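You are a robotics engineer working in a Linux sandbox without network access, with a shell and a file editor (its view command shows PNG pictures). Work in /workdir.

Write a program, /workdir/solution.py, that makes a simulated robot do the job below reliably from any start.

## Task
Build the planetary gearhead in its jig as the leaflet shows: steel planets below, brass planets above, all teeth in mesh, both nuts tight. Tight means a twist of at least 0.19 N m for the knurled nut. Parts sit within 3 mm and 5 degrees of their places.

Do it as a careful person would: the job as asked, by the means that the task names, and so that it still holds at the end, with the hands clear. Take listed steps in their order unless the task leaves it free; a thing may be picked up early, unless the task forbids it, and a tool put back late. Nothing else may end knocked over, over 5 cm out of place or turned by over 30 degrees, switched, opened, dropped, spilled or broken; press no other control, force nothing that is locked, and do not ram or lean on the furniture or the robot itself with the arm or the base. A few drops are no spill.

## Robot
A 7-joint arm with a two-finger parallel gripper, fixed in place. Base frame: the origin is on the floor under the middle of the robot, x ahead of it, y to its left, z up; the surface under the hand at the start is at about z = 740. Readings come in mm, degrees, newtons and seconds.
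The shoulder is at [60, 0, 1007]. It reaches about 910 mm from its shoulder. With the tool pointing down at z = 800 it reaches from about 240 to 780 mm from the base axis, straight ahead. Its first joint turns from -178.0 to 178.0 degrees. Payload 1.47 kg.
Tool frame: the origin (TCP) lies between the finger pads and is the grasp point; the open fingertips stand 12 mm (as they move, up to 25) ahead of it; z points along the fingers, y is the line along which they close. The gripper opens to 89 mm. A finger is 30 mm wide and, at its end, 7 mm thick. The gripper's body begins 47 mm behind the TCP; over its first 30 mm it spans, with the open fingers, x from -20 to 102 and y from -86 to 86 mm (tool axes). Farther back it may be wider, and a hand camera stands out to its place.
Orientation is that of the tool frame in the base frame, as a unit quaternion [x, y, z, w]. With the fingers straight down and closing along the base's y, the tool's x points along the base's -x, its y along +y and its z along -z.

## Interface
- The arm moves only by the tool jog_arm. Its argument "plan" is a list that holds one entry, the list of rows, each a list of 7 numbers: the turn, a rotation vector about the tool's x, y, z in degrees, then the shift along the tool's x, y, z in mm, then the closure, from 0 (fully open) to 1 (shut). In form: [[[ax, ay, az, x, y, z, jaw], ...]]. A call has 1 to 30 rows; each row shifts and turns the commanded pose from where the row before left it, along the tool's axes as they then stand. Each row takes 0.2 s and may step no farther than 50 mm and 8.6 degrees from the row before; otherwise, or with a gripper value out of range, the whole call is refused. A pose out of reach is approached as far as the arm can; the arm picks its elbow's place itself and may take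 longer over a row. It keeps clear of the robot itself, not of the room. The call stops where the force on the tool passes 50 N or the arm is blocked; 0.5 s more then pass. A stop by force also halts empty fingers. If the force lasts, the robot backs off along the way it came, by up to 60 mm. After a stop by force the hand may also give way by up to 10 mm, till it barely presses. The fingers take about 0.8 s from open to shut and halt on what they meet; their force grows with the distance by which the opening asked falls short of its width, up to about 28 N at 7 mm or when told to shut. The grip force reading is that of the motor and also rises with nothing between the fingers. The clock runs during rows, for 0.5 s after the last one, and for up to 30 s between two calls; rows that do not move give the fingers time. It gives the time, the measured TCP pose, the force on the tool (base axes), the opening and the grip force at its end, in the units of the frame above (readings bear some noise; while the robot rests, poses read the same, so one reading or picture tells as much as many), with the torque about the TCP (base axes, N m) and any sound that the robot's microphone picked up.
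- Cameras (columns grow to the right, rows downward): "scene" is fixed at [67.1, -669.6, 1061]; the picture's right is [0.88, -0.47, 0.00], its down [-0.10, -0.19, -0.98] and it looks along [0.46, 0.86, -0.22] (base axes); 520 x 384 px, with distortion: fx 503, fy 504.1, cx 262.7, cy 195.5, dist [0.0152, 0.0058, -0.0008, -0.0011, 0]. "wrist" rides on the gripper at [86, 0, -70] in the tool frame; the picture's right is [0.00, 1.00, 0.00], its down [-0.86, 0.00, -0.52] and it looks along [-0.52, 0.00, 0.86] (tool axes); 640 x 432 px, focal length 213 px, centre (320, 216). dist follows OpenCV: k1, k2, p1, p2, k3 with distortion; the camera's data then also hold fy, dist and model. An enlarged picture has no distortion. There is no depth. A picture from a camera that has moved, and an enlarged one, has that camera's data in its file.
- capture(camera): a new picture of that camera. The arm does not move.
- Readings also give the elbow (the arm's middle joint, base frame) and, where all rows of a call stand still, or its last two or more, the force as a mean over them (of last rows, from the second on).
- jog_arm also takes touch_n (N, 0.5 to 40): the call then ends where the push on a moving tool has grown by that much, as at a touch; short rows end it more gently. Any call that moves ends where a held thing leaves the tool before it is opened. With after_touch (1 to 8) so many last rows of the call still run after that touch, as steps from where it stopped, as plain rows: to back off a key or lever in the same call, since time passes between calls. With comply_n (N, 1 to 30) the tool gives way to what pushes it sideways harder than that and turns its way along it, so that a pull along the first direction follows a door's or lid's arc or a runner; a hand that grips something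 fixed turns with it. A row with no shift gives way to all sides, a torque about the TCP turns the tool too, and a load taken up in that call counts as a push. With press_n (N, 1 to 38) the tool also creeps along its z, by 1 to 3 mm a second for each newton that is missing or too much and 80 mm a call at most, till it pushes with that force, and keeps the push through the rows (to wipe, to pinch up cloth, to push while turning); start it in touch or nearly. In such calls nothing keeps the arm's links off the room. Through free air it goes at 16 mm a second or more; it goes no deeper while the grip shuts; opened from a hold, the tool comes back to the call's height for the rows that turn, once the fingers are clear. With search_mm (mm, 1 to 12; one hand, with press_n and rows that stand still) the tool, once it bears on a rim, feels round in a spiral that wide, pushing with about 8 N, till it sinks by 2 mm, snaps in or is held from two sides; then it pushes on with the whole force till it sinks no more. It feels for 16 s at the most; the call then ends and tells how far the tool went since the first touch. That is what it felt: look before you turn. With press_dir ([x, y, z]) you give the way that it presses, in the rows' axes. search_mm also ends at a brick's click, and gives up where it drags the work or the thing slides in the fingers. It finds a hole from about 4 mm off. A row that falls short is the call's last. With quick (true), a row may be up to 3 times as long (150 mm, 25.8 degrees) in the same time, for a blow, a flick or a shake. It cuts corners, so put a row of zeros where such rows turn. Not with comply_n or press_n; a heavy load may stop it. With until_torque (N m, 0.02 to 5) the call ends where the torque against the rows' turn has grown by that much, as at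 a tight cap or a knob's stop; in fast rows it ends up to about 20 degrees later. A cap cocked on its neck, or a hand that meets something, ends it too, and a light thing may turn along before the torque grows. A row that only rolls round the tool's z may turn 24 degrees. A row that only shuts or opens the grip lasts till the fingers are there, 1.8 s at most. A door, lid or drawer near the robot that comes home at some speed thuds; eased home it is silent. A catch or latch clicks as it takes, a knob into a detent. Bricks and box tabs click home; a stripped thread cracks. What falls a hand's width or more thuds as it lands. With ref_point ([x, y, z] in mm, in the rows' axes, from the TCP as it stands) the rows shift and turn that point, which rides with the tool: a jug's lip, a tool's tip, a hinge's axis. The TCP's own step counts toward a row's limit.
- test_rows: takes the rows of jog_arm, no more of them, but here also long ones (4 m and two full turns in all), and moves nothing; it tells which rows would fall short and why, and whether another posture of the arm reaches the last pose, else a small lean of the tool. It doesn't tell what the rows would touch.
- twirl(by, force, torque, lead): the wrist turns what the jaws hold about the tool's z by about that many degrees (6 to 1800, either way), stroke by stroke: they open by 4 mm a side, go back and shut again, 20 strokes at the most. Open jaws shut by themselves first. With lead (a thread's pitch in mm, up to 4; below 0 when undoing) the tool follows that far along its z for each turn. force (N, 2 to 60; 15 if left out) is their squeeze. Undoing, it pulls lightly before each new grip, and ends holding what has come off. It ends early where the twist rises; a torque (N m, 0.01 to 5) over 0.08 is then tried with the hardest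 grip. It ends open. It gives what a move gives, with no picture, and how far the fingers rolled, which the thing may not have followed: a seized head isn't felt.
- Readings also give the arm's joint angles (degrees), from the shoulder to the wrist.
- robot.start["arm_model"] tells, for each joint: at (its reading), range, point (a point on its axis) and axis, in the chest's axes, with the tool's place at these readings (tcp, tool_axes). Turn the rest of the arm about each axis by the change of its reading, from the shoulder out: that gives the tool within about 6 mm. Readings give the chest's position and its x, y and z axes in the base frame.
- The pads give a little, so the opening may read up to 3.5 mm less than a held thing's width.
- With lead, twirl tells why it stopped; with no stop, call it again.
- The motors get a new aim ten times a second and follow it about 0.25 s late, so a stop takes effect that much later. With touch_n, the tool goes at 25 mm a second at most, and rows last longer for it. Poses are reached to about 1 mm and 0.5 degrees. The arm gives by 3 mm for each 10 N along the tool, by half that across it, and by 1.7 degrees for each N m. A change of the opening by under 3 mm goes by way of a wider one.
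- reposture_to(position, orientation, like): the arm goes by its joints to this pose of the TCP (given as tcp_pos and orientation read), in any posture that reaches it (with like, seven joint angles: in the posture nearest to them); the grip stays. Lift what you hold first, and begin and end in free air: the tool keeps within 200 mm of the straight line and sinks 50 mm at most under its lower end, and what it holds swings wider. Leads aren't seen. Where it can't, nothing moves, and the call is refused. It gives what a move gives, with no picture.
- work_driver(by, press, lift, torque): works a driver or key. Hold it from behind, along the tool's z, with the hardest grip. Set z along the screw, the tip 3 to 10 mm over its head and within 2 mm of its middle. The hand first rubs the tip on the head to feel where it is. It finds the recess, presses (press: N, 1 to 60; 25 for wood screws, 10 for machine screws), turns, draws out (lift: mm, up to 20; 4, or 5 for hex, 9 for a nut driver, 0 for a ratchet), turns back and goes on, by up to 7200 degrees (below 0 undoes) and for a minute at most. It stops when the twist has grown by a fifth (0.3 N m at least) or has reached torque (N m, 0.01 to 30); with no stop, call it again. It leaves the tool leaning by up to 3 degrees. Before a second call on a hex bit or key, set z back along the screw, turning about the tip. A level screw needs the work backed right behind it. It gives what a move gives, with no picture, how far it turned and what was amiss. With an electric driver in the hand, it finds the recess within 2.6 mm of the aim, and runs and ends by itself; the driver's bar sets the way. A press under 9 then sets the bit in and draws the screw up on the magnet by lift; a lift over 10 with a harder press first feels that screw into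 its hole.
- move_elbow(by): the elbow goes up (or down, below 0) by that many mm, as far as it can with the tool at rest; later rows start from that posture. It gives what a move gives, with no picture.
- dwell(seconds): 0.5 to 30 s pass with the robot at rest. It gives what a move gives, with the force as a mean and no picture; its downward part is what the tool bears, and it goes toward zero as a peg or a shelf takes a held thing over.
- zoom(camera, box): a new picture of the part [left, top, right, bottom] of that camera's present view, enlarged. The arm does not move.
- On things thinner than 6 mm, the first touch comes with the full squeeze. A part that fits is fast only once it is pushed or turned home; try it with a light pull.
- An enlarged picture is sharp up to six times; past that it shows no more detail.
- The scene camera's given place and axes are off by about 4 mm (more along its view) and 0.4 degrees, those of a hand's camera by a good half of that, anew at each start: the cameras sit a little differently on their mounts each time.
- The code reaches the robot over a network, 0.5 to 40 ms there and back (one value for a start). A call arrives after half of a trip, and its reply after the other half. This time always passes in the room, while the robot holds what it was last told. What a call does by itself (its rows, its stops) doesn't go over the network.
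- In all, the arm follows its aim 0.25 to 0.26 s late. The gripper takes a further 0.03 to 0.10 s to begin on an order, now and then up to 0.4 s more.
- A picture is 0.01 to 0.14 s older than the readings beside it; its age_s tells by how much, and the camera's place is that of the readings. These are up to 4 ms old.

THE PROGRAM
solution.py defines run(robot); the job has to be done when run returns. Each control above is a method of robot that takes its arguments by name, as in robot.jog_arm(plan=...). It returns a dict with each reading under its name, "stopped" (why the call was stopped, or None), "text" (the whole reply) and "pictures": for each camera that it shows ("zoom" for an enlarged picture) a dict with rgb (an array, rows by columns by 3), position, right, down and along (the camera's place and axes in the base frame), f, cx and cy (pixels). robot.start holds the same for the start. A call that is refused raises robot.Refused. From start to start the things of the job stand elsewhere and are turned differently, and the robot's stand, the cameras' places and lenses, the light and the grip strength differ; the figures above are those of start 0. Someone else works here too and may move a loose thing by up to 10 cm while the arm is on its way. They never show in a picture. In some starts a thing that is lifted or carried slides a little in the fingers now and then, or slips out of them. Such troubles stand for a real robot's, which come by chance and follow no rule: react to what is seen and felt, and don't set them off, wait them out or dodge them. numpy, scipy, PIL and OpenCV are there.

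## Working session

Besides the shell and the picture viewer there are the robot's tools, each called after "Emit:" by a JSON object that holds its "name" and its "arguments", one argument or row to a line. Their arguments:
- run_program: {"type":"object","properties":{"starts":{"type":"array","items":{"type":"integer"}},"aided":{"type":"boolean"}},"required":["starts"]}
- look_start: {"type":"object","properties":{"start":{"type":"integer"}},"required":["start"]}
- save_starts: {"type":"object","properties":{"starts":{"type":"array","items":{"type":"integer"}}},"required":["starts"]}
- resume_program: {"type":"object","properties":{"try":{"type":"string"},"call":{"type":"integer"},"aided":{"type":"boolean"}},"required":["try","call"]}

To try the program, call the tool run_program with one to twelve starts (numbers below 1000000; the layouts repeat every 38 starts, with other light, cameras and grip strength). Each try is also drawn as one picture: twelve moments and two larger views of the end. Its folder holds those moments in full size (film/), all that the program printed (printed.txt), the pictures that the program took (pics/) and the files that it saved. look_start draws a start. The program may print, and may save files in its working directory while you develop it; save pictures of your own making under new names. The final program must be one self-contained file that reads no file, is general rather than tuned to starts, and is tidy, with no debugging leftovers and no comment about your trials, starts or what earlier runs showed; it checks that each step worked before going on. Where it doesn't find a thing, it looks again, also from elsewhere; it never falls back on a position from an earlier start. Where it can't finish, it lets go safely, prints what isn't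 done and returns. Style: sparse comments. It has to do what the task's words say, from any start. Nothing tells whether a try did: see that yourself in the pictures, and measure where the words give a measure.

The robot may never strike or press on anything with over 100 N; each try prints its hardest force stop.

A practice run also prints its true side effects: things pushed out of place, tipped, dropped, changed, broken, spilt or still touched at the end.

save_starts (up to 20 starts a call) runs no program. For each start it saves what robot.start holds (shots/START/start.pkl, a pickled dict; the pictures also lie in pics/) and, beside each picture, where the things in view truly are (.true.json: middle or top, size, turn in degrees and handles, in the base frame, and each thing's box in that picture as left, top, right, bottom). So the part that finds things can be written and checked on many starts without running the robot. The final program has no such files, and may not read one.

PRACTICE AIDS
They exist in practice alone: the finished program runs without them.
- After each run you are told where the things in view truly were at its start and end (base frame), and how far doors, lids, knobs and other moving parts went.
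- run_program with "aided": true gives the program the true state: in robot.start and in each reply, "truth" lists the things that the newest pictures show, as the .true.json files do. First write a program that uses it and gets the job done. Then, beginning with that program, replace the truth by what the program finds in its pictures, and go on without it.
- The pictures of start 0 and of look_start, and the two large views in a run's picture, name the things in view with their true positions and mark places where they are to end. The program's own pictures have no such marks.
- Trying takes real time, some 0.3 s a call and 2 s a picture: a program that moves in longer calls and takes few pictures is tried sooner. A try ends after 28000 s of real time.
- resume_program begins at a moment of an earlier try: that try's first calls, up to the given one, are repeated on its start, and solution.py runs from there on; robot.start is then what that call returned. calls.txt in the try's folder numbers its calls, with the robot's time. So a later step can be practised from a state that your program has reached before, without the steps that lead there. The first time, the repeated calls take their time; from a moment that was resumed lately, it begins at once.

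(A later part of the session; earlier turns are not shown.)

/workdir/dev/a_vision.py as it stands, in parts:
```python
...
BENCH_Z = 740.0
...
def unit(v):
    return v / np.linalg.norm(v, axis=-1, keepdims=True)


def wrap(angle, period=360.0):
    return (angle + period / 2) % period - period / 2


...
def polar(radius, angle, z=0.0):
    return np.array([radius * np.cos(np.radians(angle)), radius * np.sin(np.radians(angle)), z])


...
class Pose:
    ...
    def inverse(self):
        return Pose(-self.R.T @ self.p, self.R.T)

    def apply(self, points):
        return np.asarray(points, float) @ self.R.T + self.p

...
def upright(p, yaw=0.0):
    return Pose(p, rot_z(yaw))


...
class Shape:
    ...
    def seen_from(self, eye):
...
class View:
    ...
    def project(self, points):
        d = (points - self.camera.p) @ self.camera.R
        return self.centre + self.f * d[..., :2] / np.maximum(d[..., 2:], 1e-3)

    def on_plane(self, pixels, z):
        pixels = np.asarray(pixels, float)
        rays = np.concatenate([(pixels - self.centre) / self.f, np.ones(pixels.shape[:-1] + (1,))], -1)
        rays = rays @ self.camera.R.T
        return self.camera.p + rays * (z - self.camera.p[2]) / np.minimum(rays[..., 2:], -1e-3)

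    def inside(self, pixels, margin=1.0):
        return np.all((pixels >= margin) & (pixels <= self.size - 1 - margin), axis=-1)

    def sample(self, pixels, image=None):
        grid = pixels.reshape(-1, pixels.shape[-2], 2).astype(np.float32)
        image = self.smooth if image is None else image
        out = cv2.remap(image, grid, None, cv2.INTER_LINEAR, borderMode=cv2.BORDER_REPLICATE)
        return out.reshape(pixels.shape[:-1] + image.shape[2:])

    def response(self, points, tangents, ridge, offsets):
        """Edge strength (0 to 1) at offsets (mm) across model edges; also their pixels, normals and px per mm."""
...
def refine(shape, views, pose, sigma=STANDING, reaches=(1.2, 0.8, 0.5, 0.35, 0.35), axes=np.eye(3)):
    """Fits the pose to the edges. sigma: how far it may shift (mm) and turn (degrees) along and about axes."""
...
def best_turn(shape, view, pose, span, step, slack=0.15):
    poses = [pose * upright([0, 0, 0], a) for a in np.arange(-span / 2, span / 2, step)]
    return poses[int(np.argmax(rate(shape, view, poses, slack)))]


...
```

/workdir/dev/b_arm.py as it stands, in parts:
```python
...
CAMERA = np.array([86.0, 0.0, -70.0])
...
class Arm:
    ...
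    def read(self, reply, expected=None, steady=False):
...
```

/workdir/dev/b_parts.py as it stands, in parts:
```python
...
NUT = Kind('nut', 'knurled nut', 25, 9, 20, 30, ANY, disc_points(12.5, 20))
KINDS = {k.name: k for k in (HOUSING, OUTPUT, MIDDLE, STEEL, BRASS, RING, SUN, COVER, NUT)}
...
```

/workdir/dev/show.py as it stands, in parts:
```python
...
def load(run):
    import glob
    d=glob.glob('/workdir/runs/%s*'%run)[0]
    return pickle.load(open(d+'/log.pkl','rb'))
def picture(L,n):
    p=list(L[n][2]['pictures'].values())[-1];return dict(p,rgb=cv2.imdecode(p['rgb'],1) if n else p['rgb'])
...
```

View /tmp/a.png

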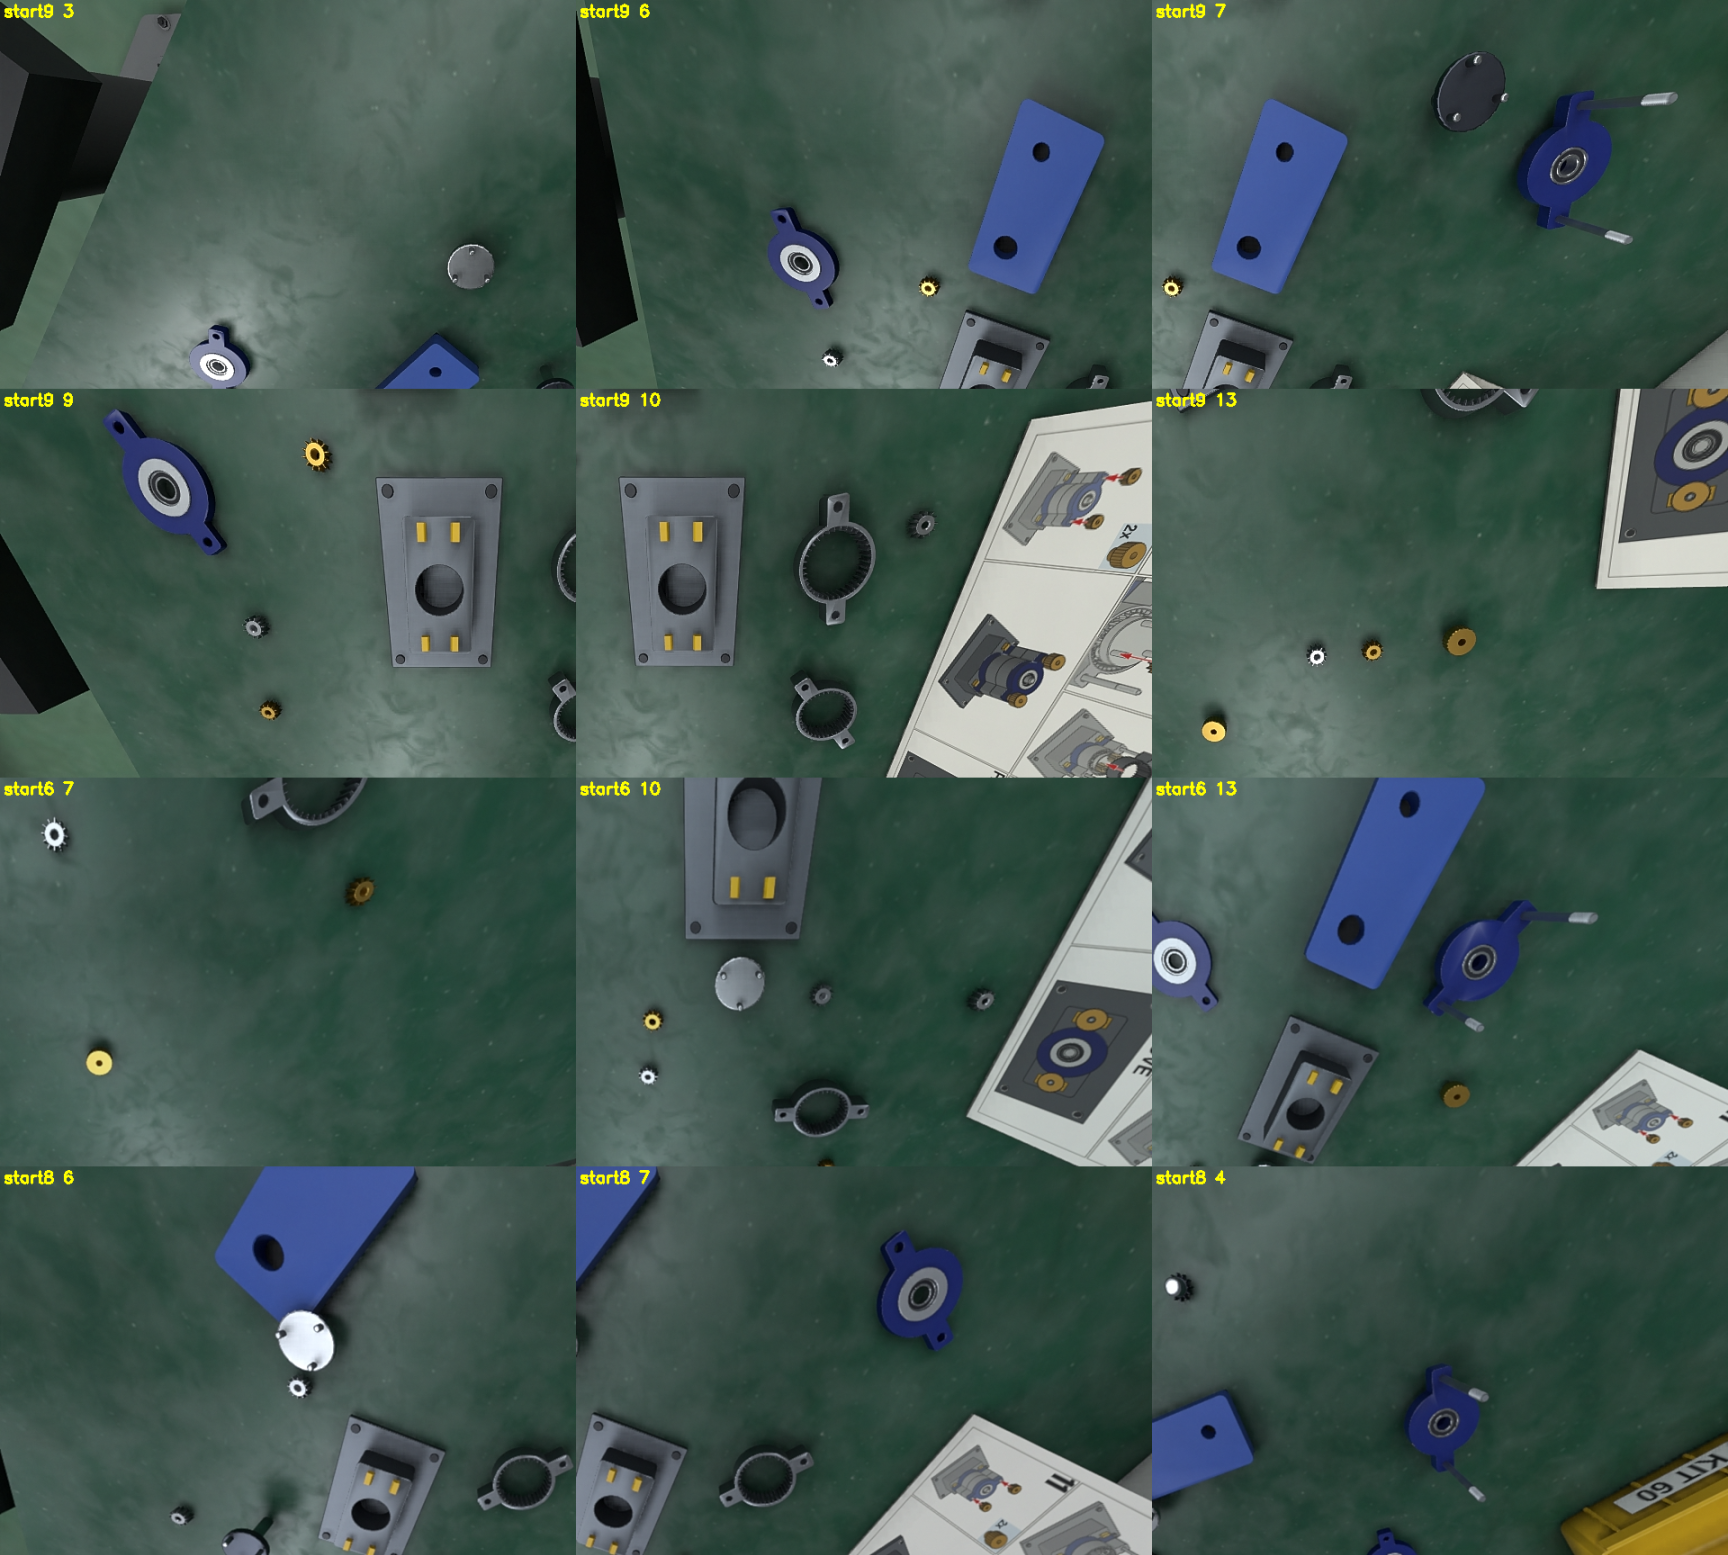

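```bash
cd /workdir && cat > dev/b_find.py <<'E'
# ---------------------------------------------------------------- finding things

CIRCLES = {'housing': (28, (29.8, 12.85, 7.9)), 'output': (52, (21.0,)), 'middle': (20, (21.0,)),
           'steel': (12, (6.58, 3.4)), 'brass': (12, (6.58, 3.4)), 'ring': (21, (29.8, 27.3)),
           'sun': (32, (5.6,)), 'cover': (11, (29.8, 17.58)), 'nut': (20, (12.08, 3.2))}
PATCHES = {'housing': (17, 27), 'output': (2, 12), 'middle': (2, 12), 'steel': (4.2, 5.8), 'brass': (4.2, 5.8),
           'ring': (28.2, 29), 'sun': (0.5, 3), 'cover': (20, 27), 'nut': (4.5, 10.5)}
COLOURS = {'housing': 'blue', 'cover': 'blue', 'brass': 'brass', 'nut': 'brass'}


class Plan:
    """A square grid over a piece of the bench."""

    def __init__(self, low, high, step):
        self.low, self.step = np.array(low, float), step
        self.xy = np.stack(np.meshgrid(np.arange(low[0], high[0], step), np.arange(low[1], high[1], step)), -1)

    @staticmethod
    def under(view, step):
        corners = view.on_plane(np.array([[0, 0], [0, 1], [1, 0], [1, 1]]) * view.size, BENCH_Z)[:, :2]
        below = view.camera.p[:2]
        return Plan(np.maximum(corners.min(0), below - 450), np.minimum(corners.max(0), below + 450), step)

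    def draw(self, view, z, image):
        pixels = view.project(np.dstack([self.xy, np.full(self.xy.shape[:2], z)]))
        return view.sample(pixels, image), view.inside(pixels, 2)


def edge_field(rgb):
    """Edge strength (0 to 1) times the cosine and the sine of twice the edges' direction."""
    gx, gy = cv2.Sobel(rgb, -1, 1, 0) / 4, cv2.Sobel(rgb, -1, 0, 1) / 4
    c, s = (gx * gx - gy * gy).sum(-1), 2 * (gx * gy).sum(-1)
    size = np.sqrt(np.hypot(c, s)) + 1e-3
    return [v / (size * (size + 12.0)) for v in (c, s)]


def circle_score(field, radius):
    n = int(radius) + 3
    x, y = np.meshgrid(np.arange(-n, n + 1.0), np.arange(-n, n + 1.0))
    band, turn = np.exp(-((np.hypot(x, y) - radius) / 0.7) ** 2), 2 * np.arctan2(y, x)
    band /= band.sum()
    return sum(cv2.filter2D(f, -1, (band * w).astype(np.float32), borderType=cv2.BORDER_CONSTANT)
               for f, w in zip(field, (np.cos(turn), np.sin(turn))))


def colour_name(rgb):
    r, g, b = rgb + 6.0
    if r > 1.22 * b and r > 0.92 * g:
        return 'brass'
    if b > 1.22 * max(r, g):
        return 'blue'
    return 'green' if g > 1.2 * r and g > b else 'grey'


def face_colour(view, kind, pose):
    points = [polar(r, a, CIRCLES[kind.name][0]) for r in np.linspace(*PATCHES[kind.name], 3) for a in range(5, 360, 20)]
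    return np.median(view.sample(view.project(pose.apply(points))), axis=0)


def crispness(shape, view, pose):
    """Edge strength across the model's edges less that along them, so that clutter counts for nothing."""
    points, tangents, ridge = shape.seen_from(pose.inverse().apply(view.camera.p))
    points, tangents = pose.apply(points), tangents @ pose.R.T
    seen = view.inside(view.project(points), 5)
    across = view.response(points, tangents, ridge, np.array([-0.15, 0, 0.15]))[0].max(-1)
    along = view.response(points, np.cross(tangents, unit(points - view.camera.p)), ridge & False, np.zeros(1))[0][:, 0]
    return float(np.where(ridge, across, across - along).sum() / max(seen.sum(), 0.85 * len(seen)))


def candidates(view, kinds, bench, least=0.22):
    plan, fields, out = Plan.under(view, 0.7), {}, []
    for kind in kinds:
        z, radii = CIRCLES[kind.name]
        if z not in fields:
            rgb, seen = plan.draw(view, bench + z, view.smooth)
            fields[z] = [f * seen for f in edge_field(rgb)]
        weights = np.sqrt(radii) / np.sqrt(radii).sum()
        score = sum(w * circle_score(fields[z], r / plan.step) for w, r in zip(weights, radii))
        peaks = np.argwhere((score >= cv2.dilate(score, np.ones((15, 15)))) & (score > least))
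        for i, j in sorted(peaks.tolist(), key=lambda ij: -score[ij[0], ij[1]])[:12]:
            out.append((kind, upright([*plan.xy[i, j], bench]), float(score[i, j])))
    return out


def identify(view, kind, pose):
    """The fitted pose of such a part, and how well it fits."""
    if colour_name(face_colour(view, kind, pose)) != COLOURS.get(kind.name, 'grey'):
        return pose, 0.0
    if kind is not NUT:
        pose = best_turn(kind.shape, view, pose, kind.period, 2, 0.3)
    pose, _ = refine(kind.shape, [view], pose, reaches=(1.2, 0.8, 0.5))
    return pose, crispness(kind.shape, view, pose)


E
cat > dev/lib.py <<'E'
import json,time
exec(open('/workdir/dev/show.py').read().split("if __name__")[0])
for f in ('b_arm','b_parts','b_find'): exec(open('/workdir/dev/%s.py'%f).read())
np.set_printoptions(precision=2,suppress=True,linewidth=220)
NAMES = {'output housing': ('housing', 0), 'output carrier': ('output', 90), 'middle carrier': ('middle', 90), 'sun gear': ('sun', 15),
         'steel planet gear': ('steel', 0), 'brass planet gear': ('brass', 0), 'toothed ring': ('ring', 0), 'input cover': ('cover', 0), 'knurled nut': ('nut', 0)}
def truth(L,n=0): return [(NAMES[t['name']][0],np.array(t['centre'][:2]),t['yaw']+NAMES[t['name']][1]) for t in L[n][2]['truth'] if t['name'] in NAMES]
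def zooms(L):
    st=L[0][2];off=np.array(st['pictures']['wrist']['position'])-Pose(st['tcp_pos'],Rotation.from_quat(st['orientation']).as_matrix()).apply(CAMERA)
    return [(n,View(picture(L,n),np.zeros(6),off)) for n in range(1,len(L)) if L[n][0]=='zoom' and L[n][1]['camera']=='wrist']
def loadrun(name): return pickle.load(open('/workdir/runs/%s/log.pkl'%name,'rb'))
E
cat > /tmp/e.py <<'E'
exec(open('/workdir/dev/lib.py').read())
rows=[];t0=time.time()
for s in range(12):
    L,F=loadrun('012_start%d'%s);T=truth(L)
    for n,v in zooms(L):
        for k,p,c in candidates(v,KINDS.values(),740):
            q,sc=identify(v,k,p)
            d=[np.linalg.norm(t[1]-q.p[:2]) for t in T];i=int(np.argmin(d))
            rows.append((s,n,k.name,c,sc,T[i][0],d[i],i,q.p,wrap(q.yaw-T[i][2],k.period),face_colour(v,k,q)))
pickle.dump(rows,open('/tmp/rows.pkl','wb'));print(time.time()-t0)
E
cat > /tmp/e2.py <<'E'
exec(open('/workdir/dev/lib.py').read())
rows=pickle.load(open('/tmp/rows.pkl','rb'))
Ts={s:truth(loadrun('012_start%d'%s)[0]) for s in range(12)}
for k in KINDS:
    best=[];cs=[];ye=[]
    for s in range(12):
        for i,t in enumerate(Ts[s]):
            if t[0]==k:
                m=[r for r in rows if r[0]==s and r[2]==k and r[7]==i and r[6]<6]
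                b=max(m,key=lambda r:r[4]) if m else None
                best.append((round(b[4],2) if b else -1,s));cs.append(b[3] if b else 0);ye.append(abs(b[9]) if b else 0)
    false=sorted([(round(r[4],2),r[0],r[1],r[5] if r[6]<15 else tuple(r[8][:2].round().astype(int).tolist())) for r in rows if r[2]==k and not(r[5]==k and r[6]<6)],key=lambda x:-x[0])
    print(k,'true',sorted(best)[:5],'med',np.median([b[0] for b in best]),'circle',np.sort(cs)[:3],'yaw',np.sort(ye)[-3:]);print('   false',len(false),false[:6])
E
python3 /tmp/e.py; python3 /tmp/e2.py
```

```text
501.00037479400635
housing true [(0.24, 10), (0.27, 9), (0.31, 4), (0.33, 11), (0.34, 3)] med 0.37 circle [0.45 0.46 0.55] yaw [0.33 0.45 0.57]
   false 236 [(0.33, 6, 15, (475, 197)), (0.32, 3, 9, 'housing'), (0.32, 7, 13, (724, 138)), (0.32, 11, 12, 'housing'), (0.31, 0, 9, (460, -134)), (0.31, 1, 10, 'cover')]
output true [(0.24, 6), (0.24, 10), (0.24, 11), (0.26, 9), (0.27, 3)] med 0.28 circle [0.46 0.46 0.46] yaw [1.13 1.41 1.81]
   false 700 [(0.29, 4, 16, (637, 376)), (0.29, 8, 3, 'middle'), (0.28, 2, 6, (648, 76)), (0.27, 2, 7, (648, 75)), (0.23, 2, 12, 'ring'), (0.23, 8, 6, 'middle')]
middle true [(-1, 8), (0.22, 11), (0.25, 3), (0.25, 10), (0.3, 4)] med 0.32 circle [0.   0.52 0.53] yaw [1.37 1.45 1.83]
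   false 787 [(0.33, 4, 10, (590, 47)), (0.32, 10, 10, (589, 50)), (0.31, 4, 9, (590, 47)), (0.31, 10, 9, (589, 49)), (0.3, 3, 13, (536, 93)), (0.3, 9, 9, (590, -2))]
steel true [(0.24, 10), (0.25, 4), (0.28, 10), (0.3, 7), (0.3, 9)] med 0.4 circle [0.55 0.57 0.59] yaw [1.73 3.08 6.62]
   false 965 [(0.49, 4, 7, 'steel'), (0.46, 4, 6, 'steel'), (0.32, 3, 6, 'steel'), (0.31, 11, 9, 'steel'), (0.3, 2, 10, (502, -199)), (0.29, 3, 12, 'housing')]
brass true [(0.27, 6), (0.3, 4), (0.32, 1), (0.32, 1), (0.32, 4)] med 0.455 circle [0.6  0.61 0.61] yaw [1.21 1.31 3.14]
   false 946 [(0.34, 3, 3, 'brass'), (0.24, 5, 7, (919, 144)), (0.23, 0, 7, (904, 136)), (0.23, 3, 13, (914, 194)), (0.23, 4, 13, (941, 164)), (0.22, 8, 7, (952, 155))]
ring true [(0.33, 0), (0.39, 11), (0.4, 2), (0.41, 5), (0.42, 6)] med 0.45999999999999996 circle [0.58 0.65 0.68] yaw [0.57 0.58 0.62]
   false 255 [(0.25, 2, 3, 'cover'), (0.21, 9, 3, 'cover'), (0.15, 2, 3, (372, 89)), (0.15, 8, 6, (542, 42)), (0.15, 10, 10, (882, -171)), (0.14, 0, 6, (535, 48))]
sun true [(0.14, 3), (0.19, 2), (0.19, 11), (0.21, 9), (0.22, 0)] med 0.225 circle [0.66 0.68 0.71] yaw [ 5.79 11.68 14.23]
   false 1276 [(0.4, 3, 6, 'steel'), (0.37, 1, 12, 'steel'), (0.34, 3, 7, 'steel'), (0.3, 6, 9, 'steel'), (0.29, 4, 6, 'steel'), (0.29, 4, 6, 'steel')]
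cover true [(0.36, 9), (0.4, 8), (0.41, 10), (0.43, 3), (0.44, 2)] med 0.475 circle [0.6  0.62 0.63] yaw [0.47 0.54 0.55]
   false 256 [(0.24, 7, 16, 'housing'), (0.23, 0, 9, (459, -137)), (0.23, 4, 13, (743, 79)), (0.22, 1, 7, 'housing'), (0.22, 5, 6, 'housing'), (0.22, 11, 12, 'housing')]
nut true [(0.38, 10), (0.39, 7), (0.4, 5), (0.42, 9), (0.43, 11)] med 0.51 circle [0.55 0.63 0.64] yaw [13.79 14.3  14.77]
   false 831 [(0.45, 4, 9, 'nut'), (0.32, 3, 10, 'brass'), (0.31, 2, 9, 'brass'), (0.31, 2, 10, 'brass'), (0.31, 8, 9, 'brass'), (0.31, 8, 10, 'brass')]
```

```bash
cd /workdir; ls; wc -l dev/*.py; cat dev/build.sh
```

```text
__pycache__
dev
pics
runs
shots
solution.py
start0
  357 dev/a_vision.py
  173 dev/b_arm.py
   94 dev/b_find.py
   75 dev/b_parts.py
   48 dev/base0.py
   15 dev/calls.py
   52 dev/geo.py
   11 dev/lib.py
    9 dev/mont.py
   37 dev/show.py
  122 dev/t1.py
  208 dev/t2.py
  231 dev/t3.py
   16 dev/t4.py
   59 dev/z_log.py
 1507 total
#!/bin/bash
# usage: build.sh taskfile [run_dir call]
cd /workdir
{ cat dev/a_vision.py dev/b_arm.py dev/b_parts.py ${1:-dev/c_task.py}; if [ -n "$2" ]; then echo "REPLAY = ('$(ls -d /workdir/runs/$2*)/log.pkl', $3)"; else echo "REPLAY = None"; fi; cat dev/z_log.py; } > solution.py
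python3 -m py_compile solution.py
```

```bash
cd /workdir; cat dev/a_vision.py
```

```text
"""Builds the two-stage planetary gearhead in its jig, in the leaflet's order."""
import cv2
import numpy as np
from scipy.optimize import least_squares
from scipy.spatial.transform import Rotation

UP = np.array([0.0, 0.0, 1.0])
BENCH_Z = 740.0


# ---------------------------------------------------------------- geometry

def unit(v):
    return v / np.linalg.norm(v, axis=-1, keepdims=True)


def wrap(angle, period=360.0):
    return (angle + period / 2) % period - period / 2


def rot(vector):
    return Rotation.from_rotvec(vector, degrees=True).as_matrix()


def rotvec(matrix):
    return Rotation.from_matrix(matrix).as_rotvec(degrees=True)


def rot_z(angle):
    return rot([0, 0, angle])


def polar(radius, angle, z=0.0):
    return np.array([radius * np.cos(np.radians(angle)), radius * np.sin(np.radians(angle)), z])


def lean_of(axis):
    """Rotation vector of the shortest turn from straight up to the axis."""
    side = np.cross(UP, axis)
    size = np.linalg.norm(side)
    return side / max(size, 1e-9) * np.degrees(np.arctan2(size, axis[2]))


class Pose:
    def __init__(self, p, R=None):
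        self.p = np.array(p, float)
        self.R = np.eye(3) if R is None else np.array(R, float)

    def __mul__(self, other):
        return Pose(self.p + self.R @ other.p, self.R @ other.R)

    def inverse(self):
        return Pose(-self.R.T @ self.p, self.R.T)

    def apply(self, points):
        return np.asarray(points, float) @ self.R.T + self.p

    def shifted(self, by):
        return Pose(self.p + by, self.R)

    @property
    def yaw(self):
        R = rot(lean_of(self.R[:, 2])).T @ self.R
        return float(np.degrees(np.arctan2(R[1, 0], R[0, 0])))

    @property
    def tilt(self):
        return float(np.linalg.norm(lean_of(self.R[:, 2])))


def upright(p, yaw=0.0):
    return Pose(p, rot_z(yaw))


# ---------------------------------------------------------------- edge models

class Shape:
    """Edges of a part, in mm from the middle of its foot: steps, bright ridges and shaft outlines."""

    def __init__(self):
        self.points, self.tangents = np.zeros((0, 3)), np.zeros((0, 3))
        self.ridge = np.zeros(0, bool)
        self.shafts = []

    def add(self, points, tangents, ridge=False):
        self.points = np.vstack([self.points, points])
        self.tangents = np.vstack([self.tangents, np.broadcast_to(tangents, points.shape)])
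        self.ridge = np.r_[self.ridge, np.full(len(points), ridge)]
        return self

    def arc(self, radius, z, count, at=(0, 0), start=0.0, end=360.0):
        a = np.radians(start + (np.arange(count) + 0.5) * (end - start) / count)
        points = np.c_[at[0] + radius * np.cos(a), at[1] + radius * np.sin(a), np.full(count, z)]
        return self.add(points, np.c_[-np.sin(a), np.cos(a), 0 * a])

    def line(self, a, b, count, ridge=False):
        a, b = np.array(a, float), np.array(b, float)
        return self.add(a + np.outer((np.arange(count) + 0.5) / count, b - a), unit(b - a), ridge)

    def teeth(self, number, first, inner, outer, z, count):
        for angle in first + np.arange(number) * 360 / number:
            self.line(polar(inner, angle, z), polar(outer, angle, z), count, ridge=True)
        return self

    def shaft(self, radius, low, high, count, at=(0, 0)):
        self.shafts.append((np.array([at[0], at[1], 0.0]), radius, np.linspace(low, high, count)))
        return self

    def eared(self, z):
        for s in (1, -1):
            self.arc(29.8, z, 36, start=90 * s - 72, end=90 * s + 72)
            self.line((47.9 * s, -5, z), (47.9 * s, 5, z), 6)
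            for t in (1, -1):
                self.line((31 * s, 7.9 * t, z), (45 * s, 7.9 * t, z), 12)
        return self

    def seen_from(self, eye):
        points, tangents, ridge = [self.points], [self.tangents], [self.ridge]
        for centre, radius, heights in self.shafts:
            across = (eye - centre) * [1, 1, 0]
            if np.linalg.norm(across) < 0.25 * abs(eye[2] - heights[-1]):
                continue
            side = np.cross(UP, unit(across)) * radius
            for s in (1, -1):
                points.append(centre + s * side + np.outer(heights, UP))
                tangents.append(np.tile(UP, (len(heights), 1)))
                ridge.append(np.zeros(len(heights), bool))
        return np.vstack(points), np.vstack(tangents), np.concatenate(ridge)


PIN_RADIUS = 16.8
STUD = 40.0


def carrier_shape(top):
    shape = Shape()
    for angle in range(0, 360, 15):
        for radius, z in ((20.62, top), (21.35, top - 0.67)):
            shape.line(polar(radius, angle, z), polar(radius, angle + 15, z), 2)
    for angle in (0, 120, 240):
        at = polar(PIN_RADIUS + 0.05, angle)
        shape.arc(1.45, top + 11.5, 12, at).arc(2.46, top + 10.4, 12, at).shaft(2.46, top + 2, top + 9, 6, at)
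    return shape


def make_shapes():
    planet = Shape().arc(6.58, 12, 36).arc(3.4, 12, 24).teeth(12, 0, 7.2, 9.4, 12, 4)
    housing = Shape().eared(27.8).arc(12.85, 28, 36).arc(11.3, 28, 24).arc(7.9, 28, 24)
    ring = Shape().eared(21.2).arc(27.3, 21.4, 60).teeth(36, 5, 24.2, 26.2, 21.0, 2)
    cover = Shape().eared(9.9).arc(17.58, 12.1, 60)
    for s in (1, -1):
        housing.shaft(2.5, 35, 75, 10, (STUD * s, 0))
        ring.arc(3.6, 21.4, 16, (STUD * s, 0))
        cover.arc(3.6, 10, 16, (STUD * s, 0))
    sun = Shape().arc(4.0, 33, 24).arc(5.9, 31, 24).shaft(5.95, 18, 30, 8).teeth(12, 0, 7.2, 9.4, 14, 4)
    return {'housing': housing, 'output': carrier_shape(52.2), 'middle': carrier_shape(20.4), 'steel': planet,
            'brass': planet, 'ring': ring, 'sun': sun, 'cover': cover,
            'nut': Shape().arc(12.08, 20, 60).arc(3.2, 20, 24)}


SHAPES = make_shapes()


# ---------------------------------------------------------------- pictures

class View:
    def __init__(self, picture, mount, offset=0.0):
        self.rgb = np.asarray(picture['rgb'])
        self.f, self.centre = float(picture['f']), np.array([picture['cx'], picture['cy']], float)
        u, _, v = np.linalg.svd(np.array([picture['right'], picture['down'], picture['along']], float).T)
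        self.told = Pose(np.array(picture['position'], float) - offset, u @ v)
        self.size = np.array(self.rgb.shape[1::-1], float)
        self.smooth = cv2.GaussianBlur(self.rgb.astype(np.float32), (0, 0), 0.8)
        self.correct(mount)

    def correct(self, mount):
        self.camera = self.told * Pose(mount[:3], rot(mount[3:]))

    def depth(self, points):
        return (points - self.camera.p) @ self.camera.R[:, 2]

    def project(self, points):
        d = (points - self.camera.p) @ self.camera.R
        return self.centre + self.f * d[..., :2] / np.maximum(d[..., 2:], 1e-3)

    def on_plane(self, pixels, z):
        pixels = np.asarray(pixels, float)
        rays = np.concatenate([(pixels - self.centre) / self.f, np.ones(pixels.shape[:-1] + (1,))], -1)
        rays = rays @ self.camera.R.T
        return self.camera.p + rays * (z - self.camera.p[2]) / np.minimum(rays[..., 2:], -1e-3)

    def inside(self, pixels, margin=1.0):
        return np.all((pixels >= margin) & (pixels <= self.size - 1 - margin), axis=-1)

    def sample(self, pixels, image=None):
        grid = pixels.reshape(-1, pixels.shape[-2], 2).astype(np.float32)
        image = self.smooth if image is None else image
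        out = cv2.remap(image, grid, None, cv2.INTER_LINEAR, borderMode=cv2.BORDER_REPLICATE)
        return out.reshape(pixels.shape[:-1] + image.shape[2:])

    def response(self, points, tangents, ridge, offsets):
        """Edge strength (0 to 1) at offsets (mm) across model edges; also their pixels, normals and px per mm."""
        pixels = self.project(points)
        along = unit(self.project(points + 0.1 * tangents) - pixels + 1e-9)
        normal = np.stack([along[..., 1], -along[..., 0]], -1)
        scale = self.f / np.maximum(self.depth(points), 1.0)
        at = pixels[..., None, :] + normal[..., None, :] * (scale[..., None] * offsets)[..., None]
        reach = np.where(ridge, np.maximum(0.45 * scale, 1.5), 1.0)
        step = (normal * reach[..., None])[..., None, :]
        left, middle, right = self.sample(at - step), self.sample(at), self.sample(at + step)
        line = np.maximum((middle - np.maximum(left, right)).sum(-1), 0) / 1.7
        strength = np.where(ridge[..., None], line, np.linalg.norm(right - left, axis=-1))
        return strength / (strength + 12.0) * self.inside(at, 3), pixels, normal, scale


def match(shape, view, pose, reach):
    """Model points that have an edge within reach (mm), with that edge's pixel, normal and weight."""
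    points, tangents, ridge = shape.seen_from(pose.inverse().apply(view.camera.p))
    offsets = np.linspace(-reach, reach, 2 * int(np.clip(reach / 0.06, 6, 30)) + 1)
    g, pixels, normal, scale = view.response(pose.apply(points), tangents @ pose.R.T, ridge, offsets)
    peak = (g[:, 1:-1] >= g[:, :-2]) & (g[:, 1:-1] > g[:, 2:])
    rated = g[:, 1:-1] * peak * (1 - 0.5 * (offsets[1:-1] / reach) ** 2)
    k, i = rated.argmax(1) + 1, np.arange(len(points))
    a, b, c = g[i, k - 1], g[i, k], g[i, k + 1]
    shift = offsets[k] + (offsets[1] - offsets[0]) * np.clip(0.5 * (a - c) / (a - 2 * b + c - 1e-9), -1, 1)
    weight = b * (rated.max(1) > 0.15)
    return points, pixels + normal * (shift * scale)[:, None], normal, weight, shift


STANDING = (50, 50, 0.01, 0.01, 0.01, 50)
FREE = (50, 50, 50, 50, 50, 50)


def refine(shape, views, pose, sigma=STANDING, reaches=(1.2, 0.8, 0.5, 0.35, 0.35), axes=np.eye(3)):
    """Fits the pose to the edges. sigma: how far it may shift (mm) and turn (degrees) along and about axes."""
    first = pose
    pivot = shape.points.mean(0) * UP
    prior = 0.15 / (np.array(sigma, float) * np.r_[1, 1, 1, np.full(3, np.pi / 180)])
    for reach in reaches:
        found = [match(shape, view, pose, reach) for view in views]
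        for _ in range(3):
            middle = pose.apply(pivot)
            gone = np.r_[axes.T @ (middle - first.apply(pivot)), axes.T @ np.radians(rotvec(pose.R @ first.R.T))]
            rows, errors = [np.diag(prior)], [-prior * gone]
            for view, (points, pixels, normal, weight, _) in zip(views, found):
                world = pose.apply(points)
                now = view.project(world)
                slope = np.c_[normal, -((now - view.centre) * normal).sum(1) / view.f] @ view.camera.R.T
                error = ((pixels - now) * normal).sum(1) * view.depth(world) / view.f
                w = np.sqrt(weight / (1 + (error / (0.35 * reach)) ** 2))
                rows.append(np.c_[slope @ axes, np.cross(world - middle, slope) @ axes] * w[:, None])
                errors.append(error * w)
            step = np.linalg.lstsq(np.vstack(rows), np.concatenate(errors), rcond=None)[0]
            R = rot(np.degrees(axes @ step[3:])) @ pose.R
            pose = Pose(middle + axes @ step[:3] - R @ pivot, R)
    return pose, support(shape, views, pose)


def support(shape, views, pose):
    """Mean strength of the edges that lie on the model."""
    parts = []
    for view in views:
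        _, _, _, weight, shift = match(shape, view, pose, 0.6)
        parts.append(weight * np.exp(-(shift / 0.3) ** 2))
    return float(np.concatenate(parts).mean())


def rate(shape, view, poses, slack=0.0):
    """Mean edge strength on the model for each of some poses that lie close together."""
    points, tangents, ridge = shape.seen_from(poses[len(poses) // 2].inverse().apply(view.camera.p))
    R, p = np.array([q.R for q in poses]), np.array([q.p for q in poses])
    offsets = np.array([-slack, 0, slack]) if slack else np.zeros(1)
    out = []
    for i in range(0, len(poses), 60):
        turned = R[i:i + 60].transpose(0, 2, 1)
        g = view.response(points @ turned + p[i:i + 60, None], tangents @ turned, ridge[None], offsets)[0]
        out.append(g.max(-1).mean(-1))
    return np.concatenate(out)


def best_turn(shape, view, pose, span, step, slack=0.15):
    poses = [pose * upright([0, 0, 0], a) for a in np.arange(-span / 2, span / 2, step)]
    return poses[int(np.argmax(rate(shape, view, poses, slack)))]


def best_shift(shape, view, pose, span, step, axes=np.eye(3)[:, :2]):
    g = np.arange(-span, span + step / 2, step)
    poses = [pose.shifted(axes @ [a, b]) for a in g for b in g]
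    return poses[int(np.argmax(rate(shape, view, poses, step / 2.5)))]


# ---------------------------------------------------------------- the jig and the camera's mount

JIG_TOP = 40.0
LOCATORS = [np.array([[s * u, t * v, JIG_TOP + z] for u in (34.15, 45.95)
                      for v, z in ((8.73, 0.4), (14.92, 0.4), (14.92, 6), (10.1, 6), (8.73, 3.8))])
            for s in (1, -1) for t in (1, -1)]


def yellowness(rgb):
    rgb = rgb.astype(np.float32)
    return (rgb[..., 0] + rgb[..., 1]) / 2 - rgb[..., 2]


def outside(corners, pixels):
    """Signed distance of pixels from the convex outline of the corners."""
    hull = corners[cv2.convexHull(corners.astype(np.float32), returnPoints=False)[:, 0]]
    side = unit(np.roll(hull, -1, 0) - hull)
    normal = np.c_[side[:, 1], -side[:, 0]]
    normal *= np.sign(((hull - hull.mean(0)) * normal).sum(1))[:, None]
    return ((pixels[:, None] - hull) * normal).sum(-1).max(1)


def locator_outlines(view, jig):
    yellow = yellowness(view.rgb)
    out = []
    for corners in LOCATORS:
        pixels = view.project(jig.apply(corners))
        size = np.ptp(pixels, axis=0).max()
        if not view.inside(pixels, 0.4 * size).all():
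            continue
        low = np.maximum(pixels.min(0) - 0.6 * size, 0).astype(int)
        high = (pixels.max(0) + 0.6 * size).astype(int)
        patch = cv2.resize(yellow[low[1]:high[1], low[0]:high[0]], None, fx=4, fy=4, interpolation=cv2.INTER_CUBIC)
        level = np.percentile(patch, 97)
        area = cv2.contourArea(cv2.convexHull(pixels.astype(np.float32)))
        mask = (patch > 0.35 * level).astype(np.uint8)
        for contour in cv2.findContours(mask, cv2.RETR_EXTERNAL, cv2.CHAIN_APPROX_NONE)[0]:
            if level > 25 and 0.85 < cv2.contourArea(contour) / 16 / area < 1.15:
                edge = (contour[::max(1, len(contour) // 40), 0] + 0.5) / 4 - 0.5 + low
                if np.linalg.norm(edge.mean(0) - pixels.mean(0)) < 0.55 * size:
                    out.append((corners, edge))
    return out


def calibrate(views, jig, mount):
    """The jig's pose and the error of the camera's mount, from the locators seen from all sides."""
    x = np.r_[jig.p, jig.yaw, mount]
    spread = np.r_[1e3, 1e3, 3.0, 1e3, 2.0, 2.0, 2.0, 0.3, 0.3, 0.3]
    usual = np.r_[jig.p[:2], BENCH_Z, jig.yaw, np.zeros(6)]

    def errors(x, outlines):
        pose, out = upright(x[:3], x[3]), [(x - usual) / spread * 0.3]
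        for view, seen in zip(views, outlines):
            view.correct(x[4:])
            scale = view.depth(pose.apply(UP * JIG_TOP)) / view.f
            out += [outside(view.project(pose.apply(corners)), edge) * scale for corners, edge in seen]
        return np.concatenate(out)

    for _ in range(2):
        errors(x, [[] for _ in views])
        outlines = [locator_outlines(view, upright(x[:3], x[3])) for view in views]
        fit = least_squares(errors, x, args=(outlines,), loss='soft_l1', f_scale=0.3)
        x = fit.x
    return upright(x[:3], x[3]), x[4:], sum(map(len, outlines)), float(np.median(np.abs(fit.fun)))
```

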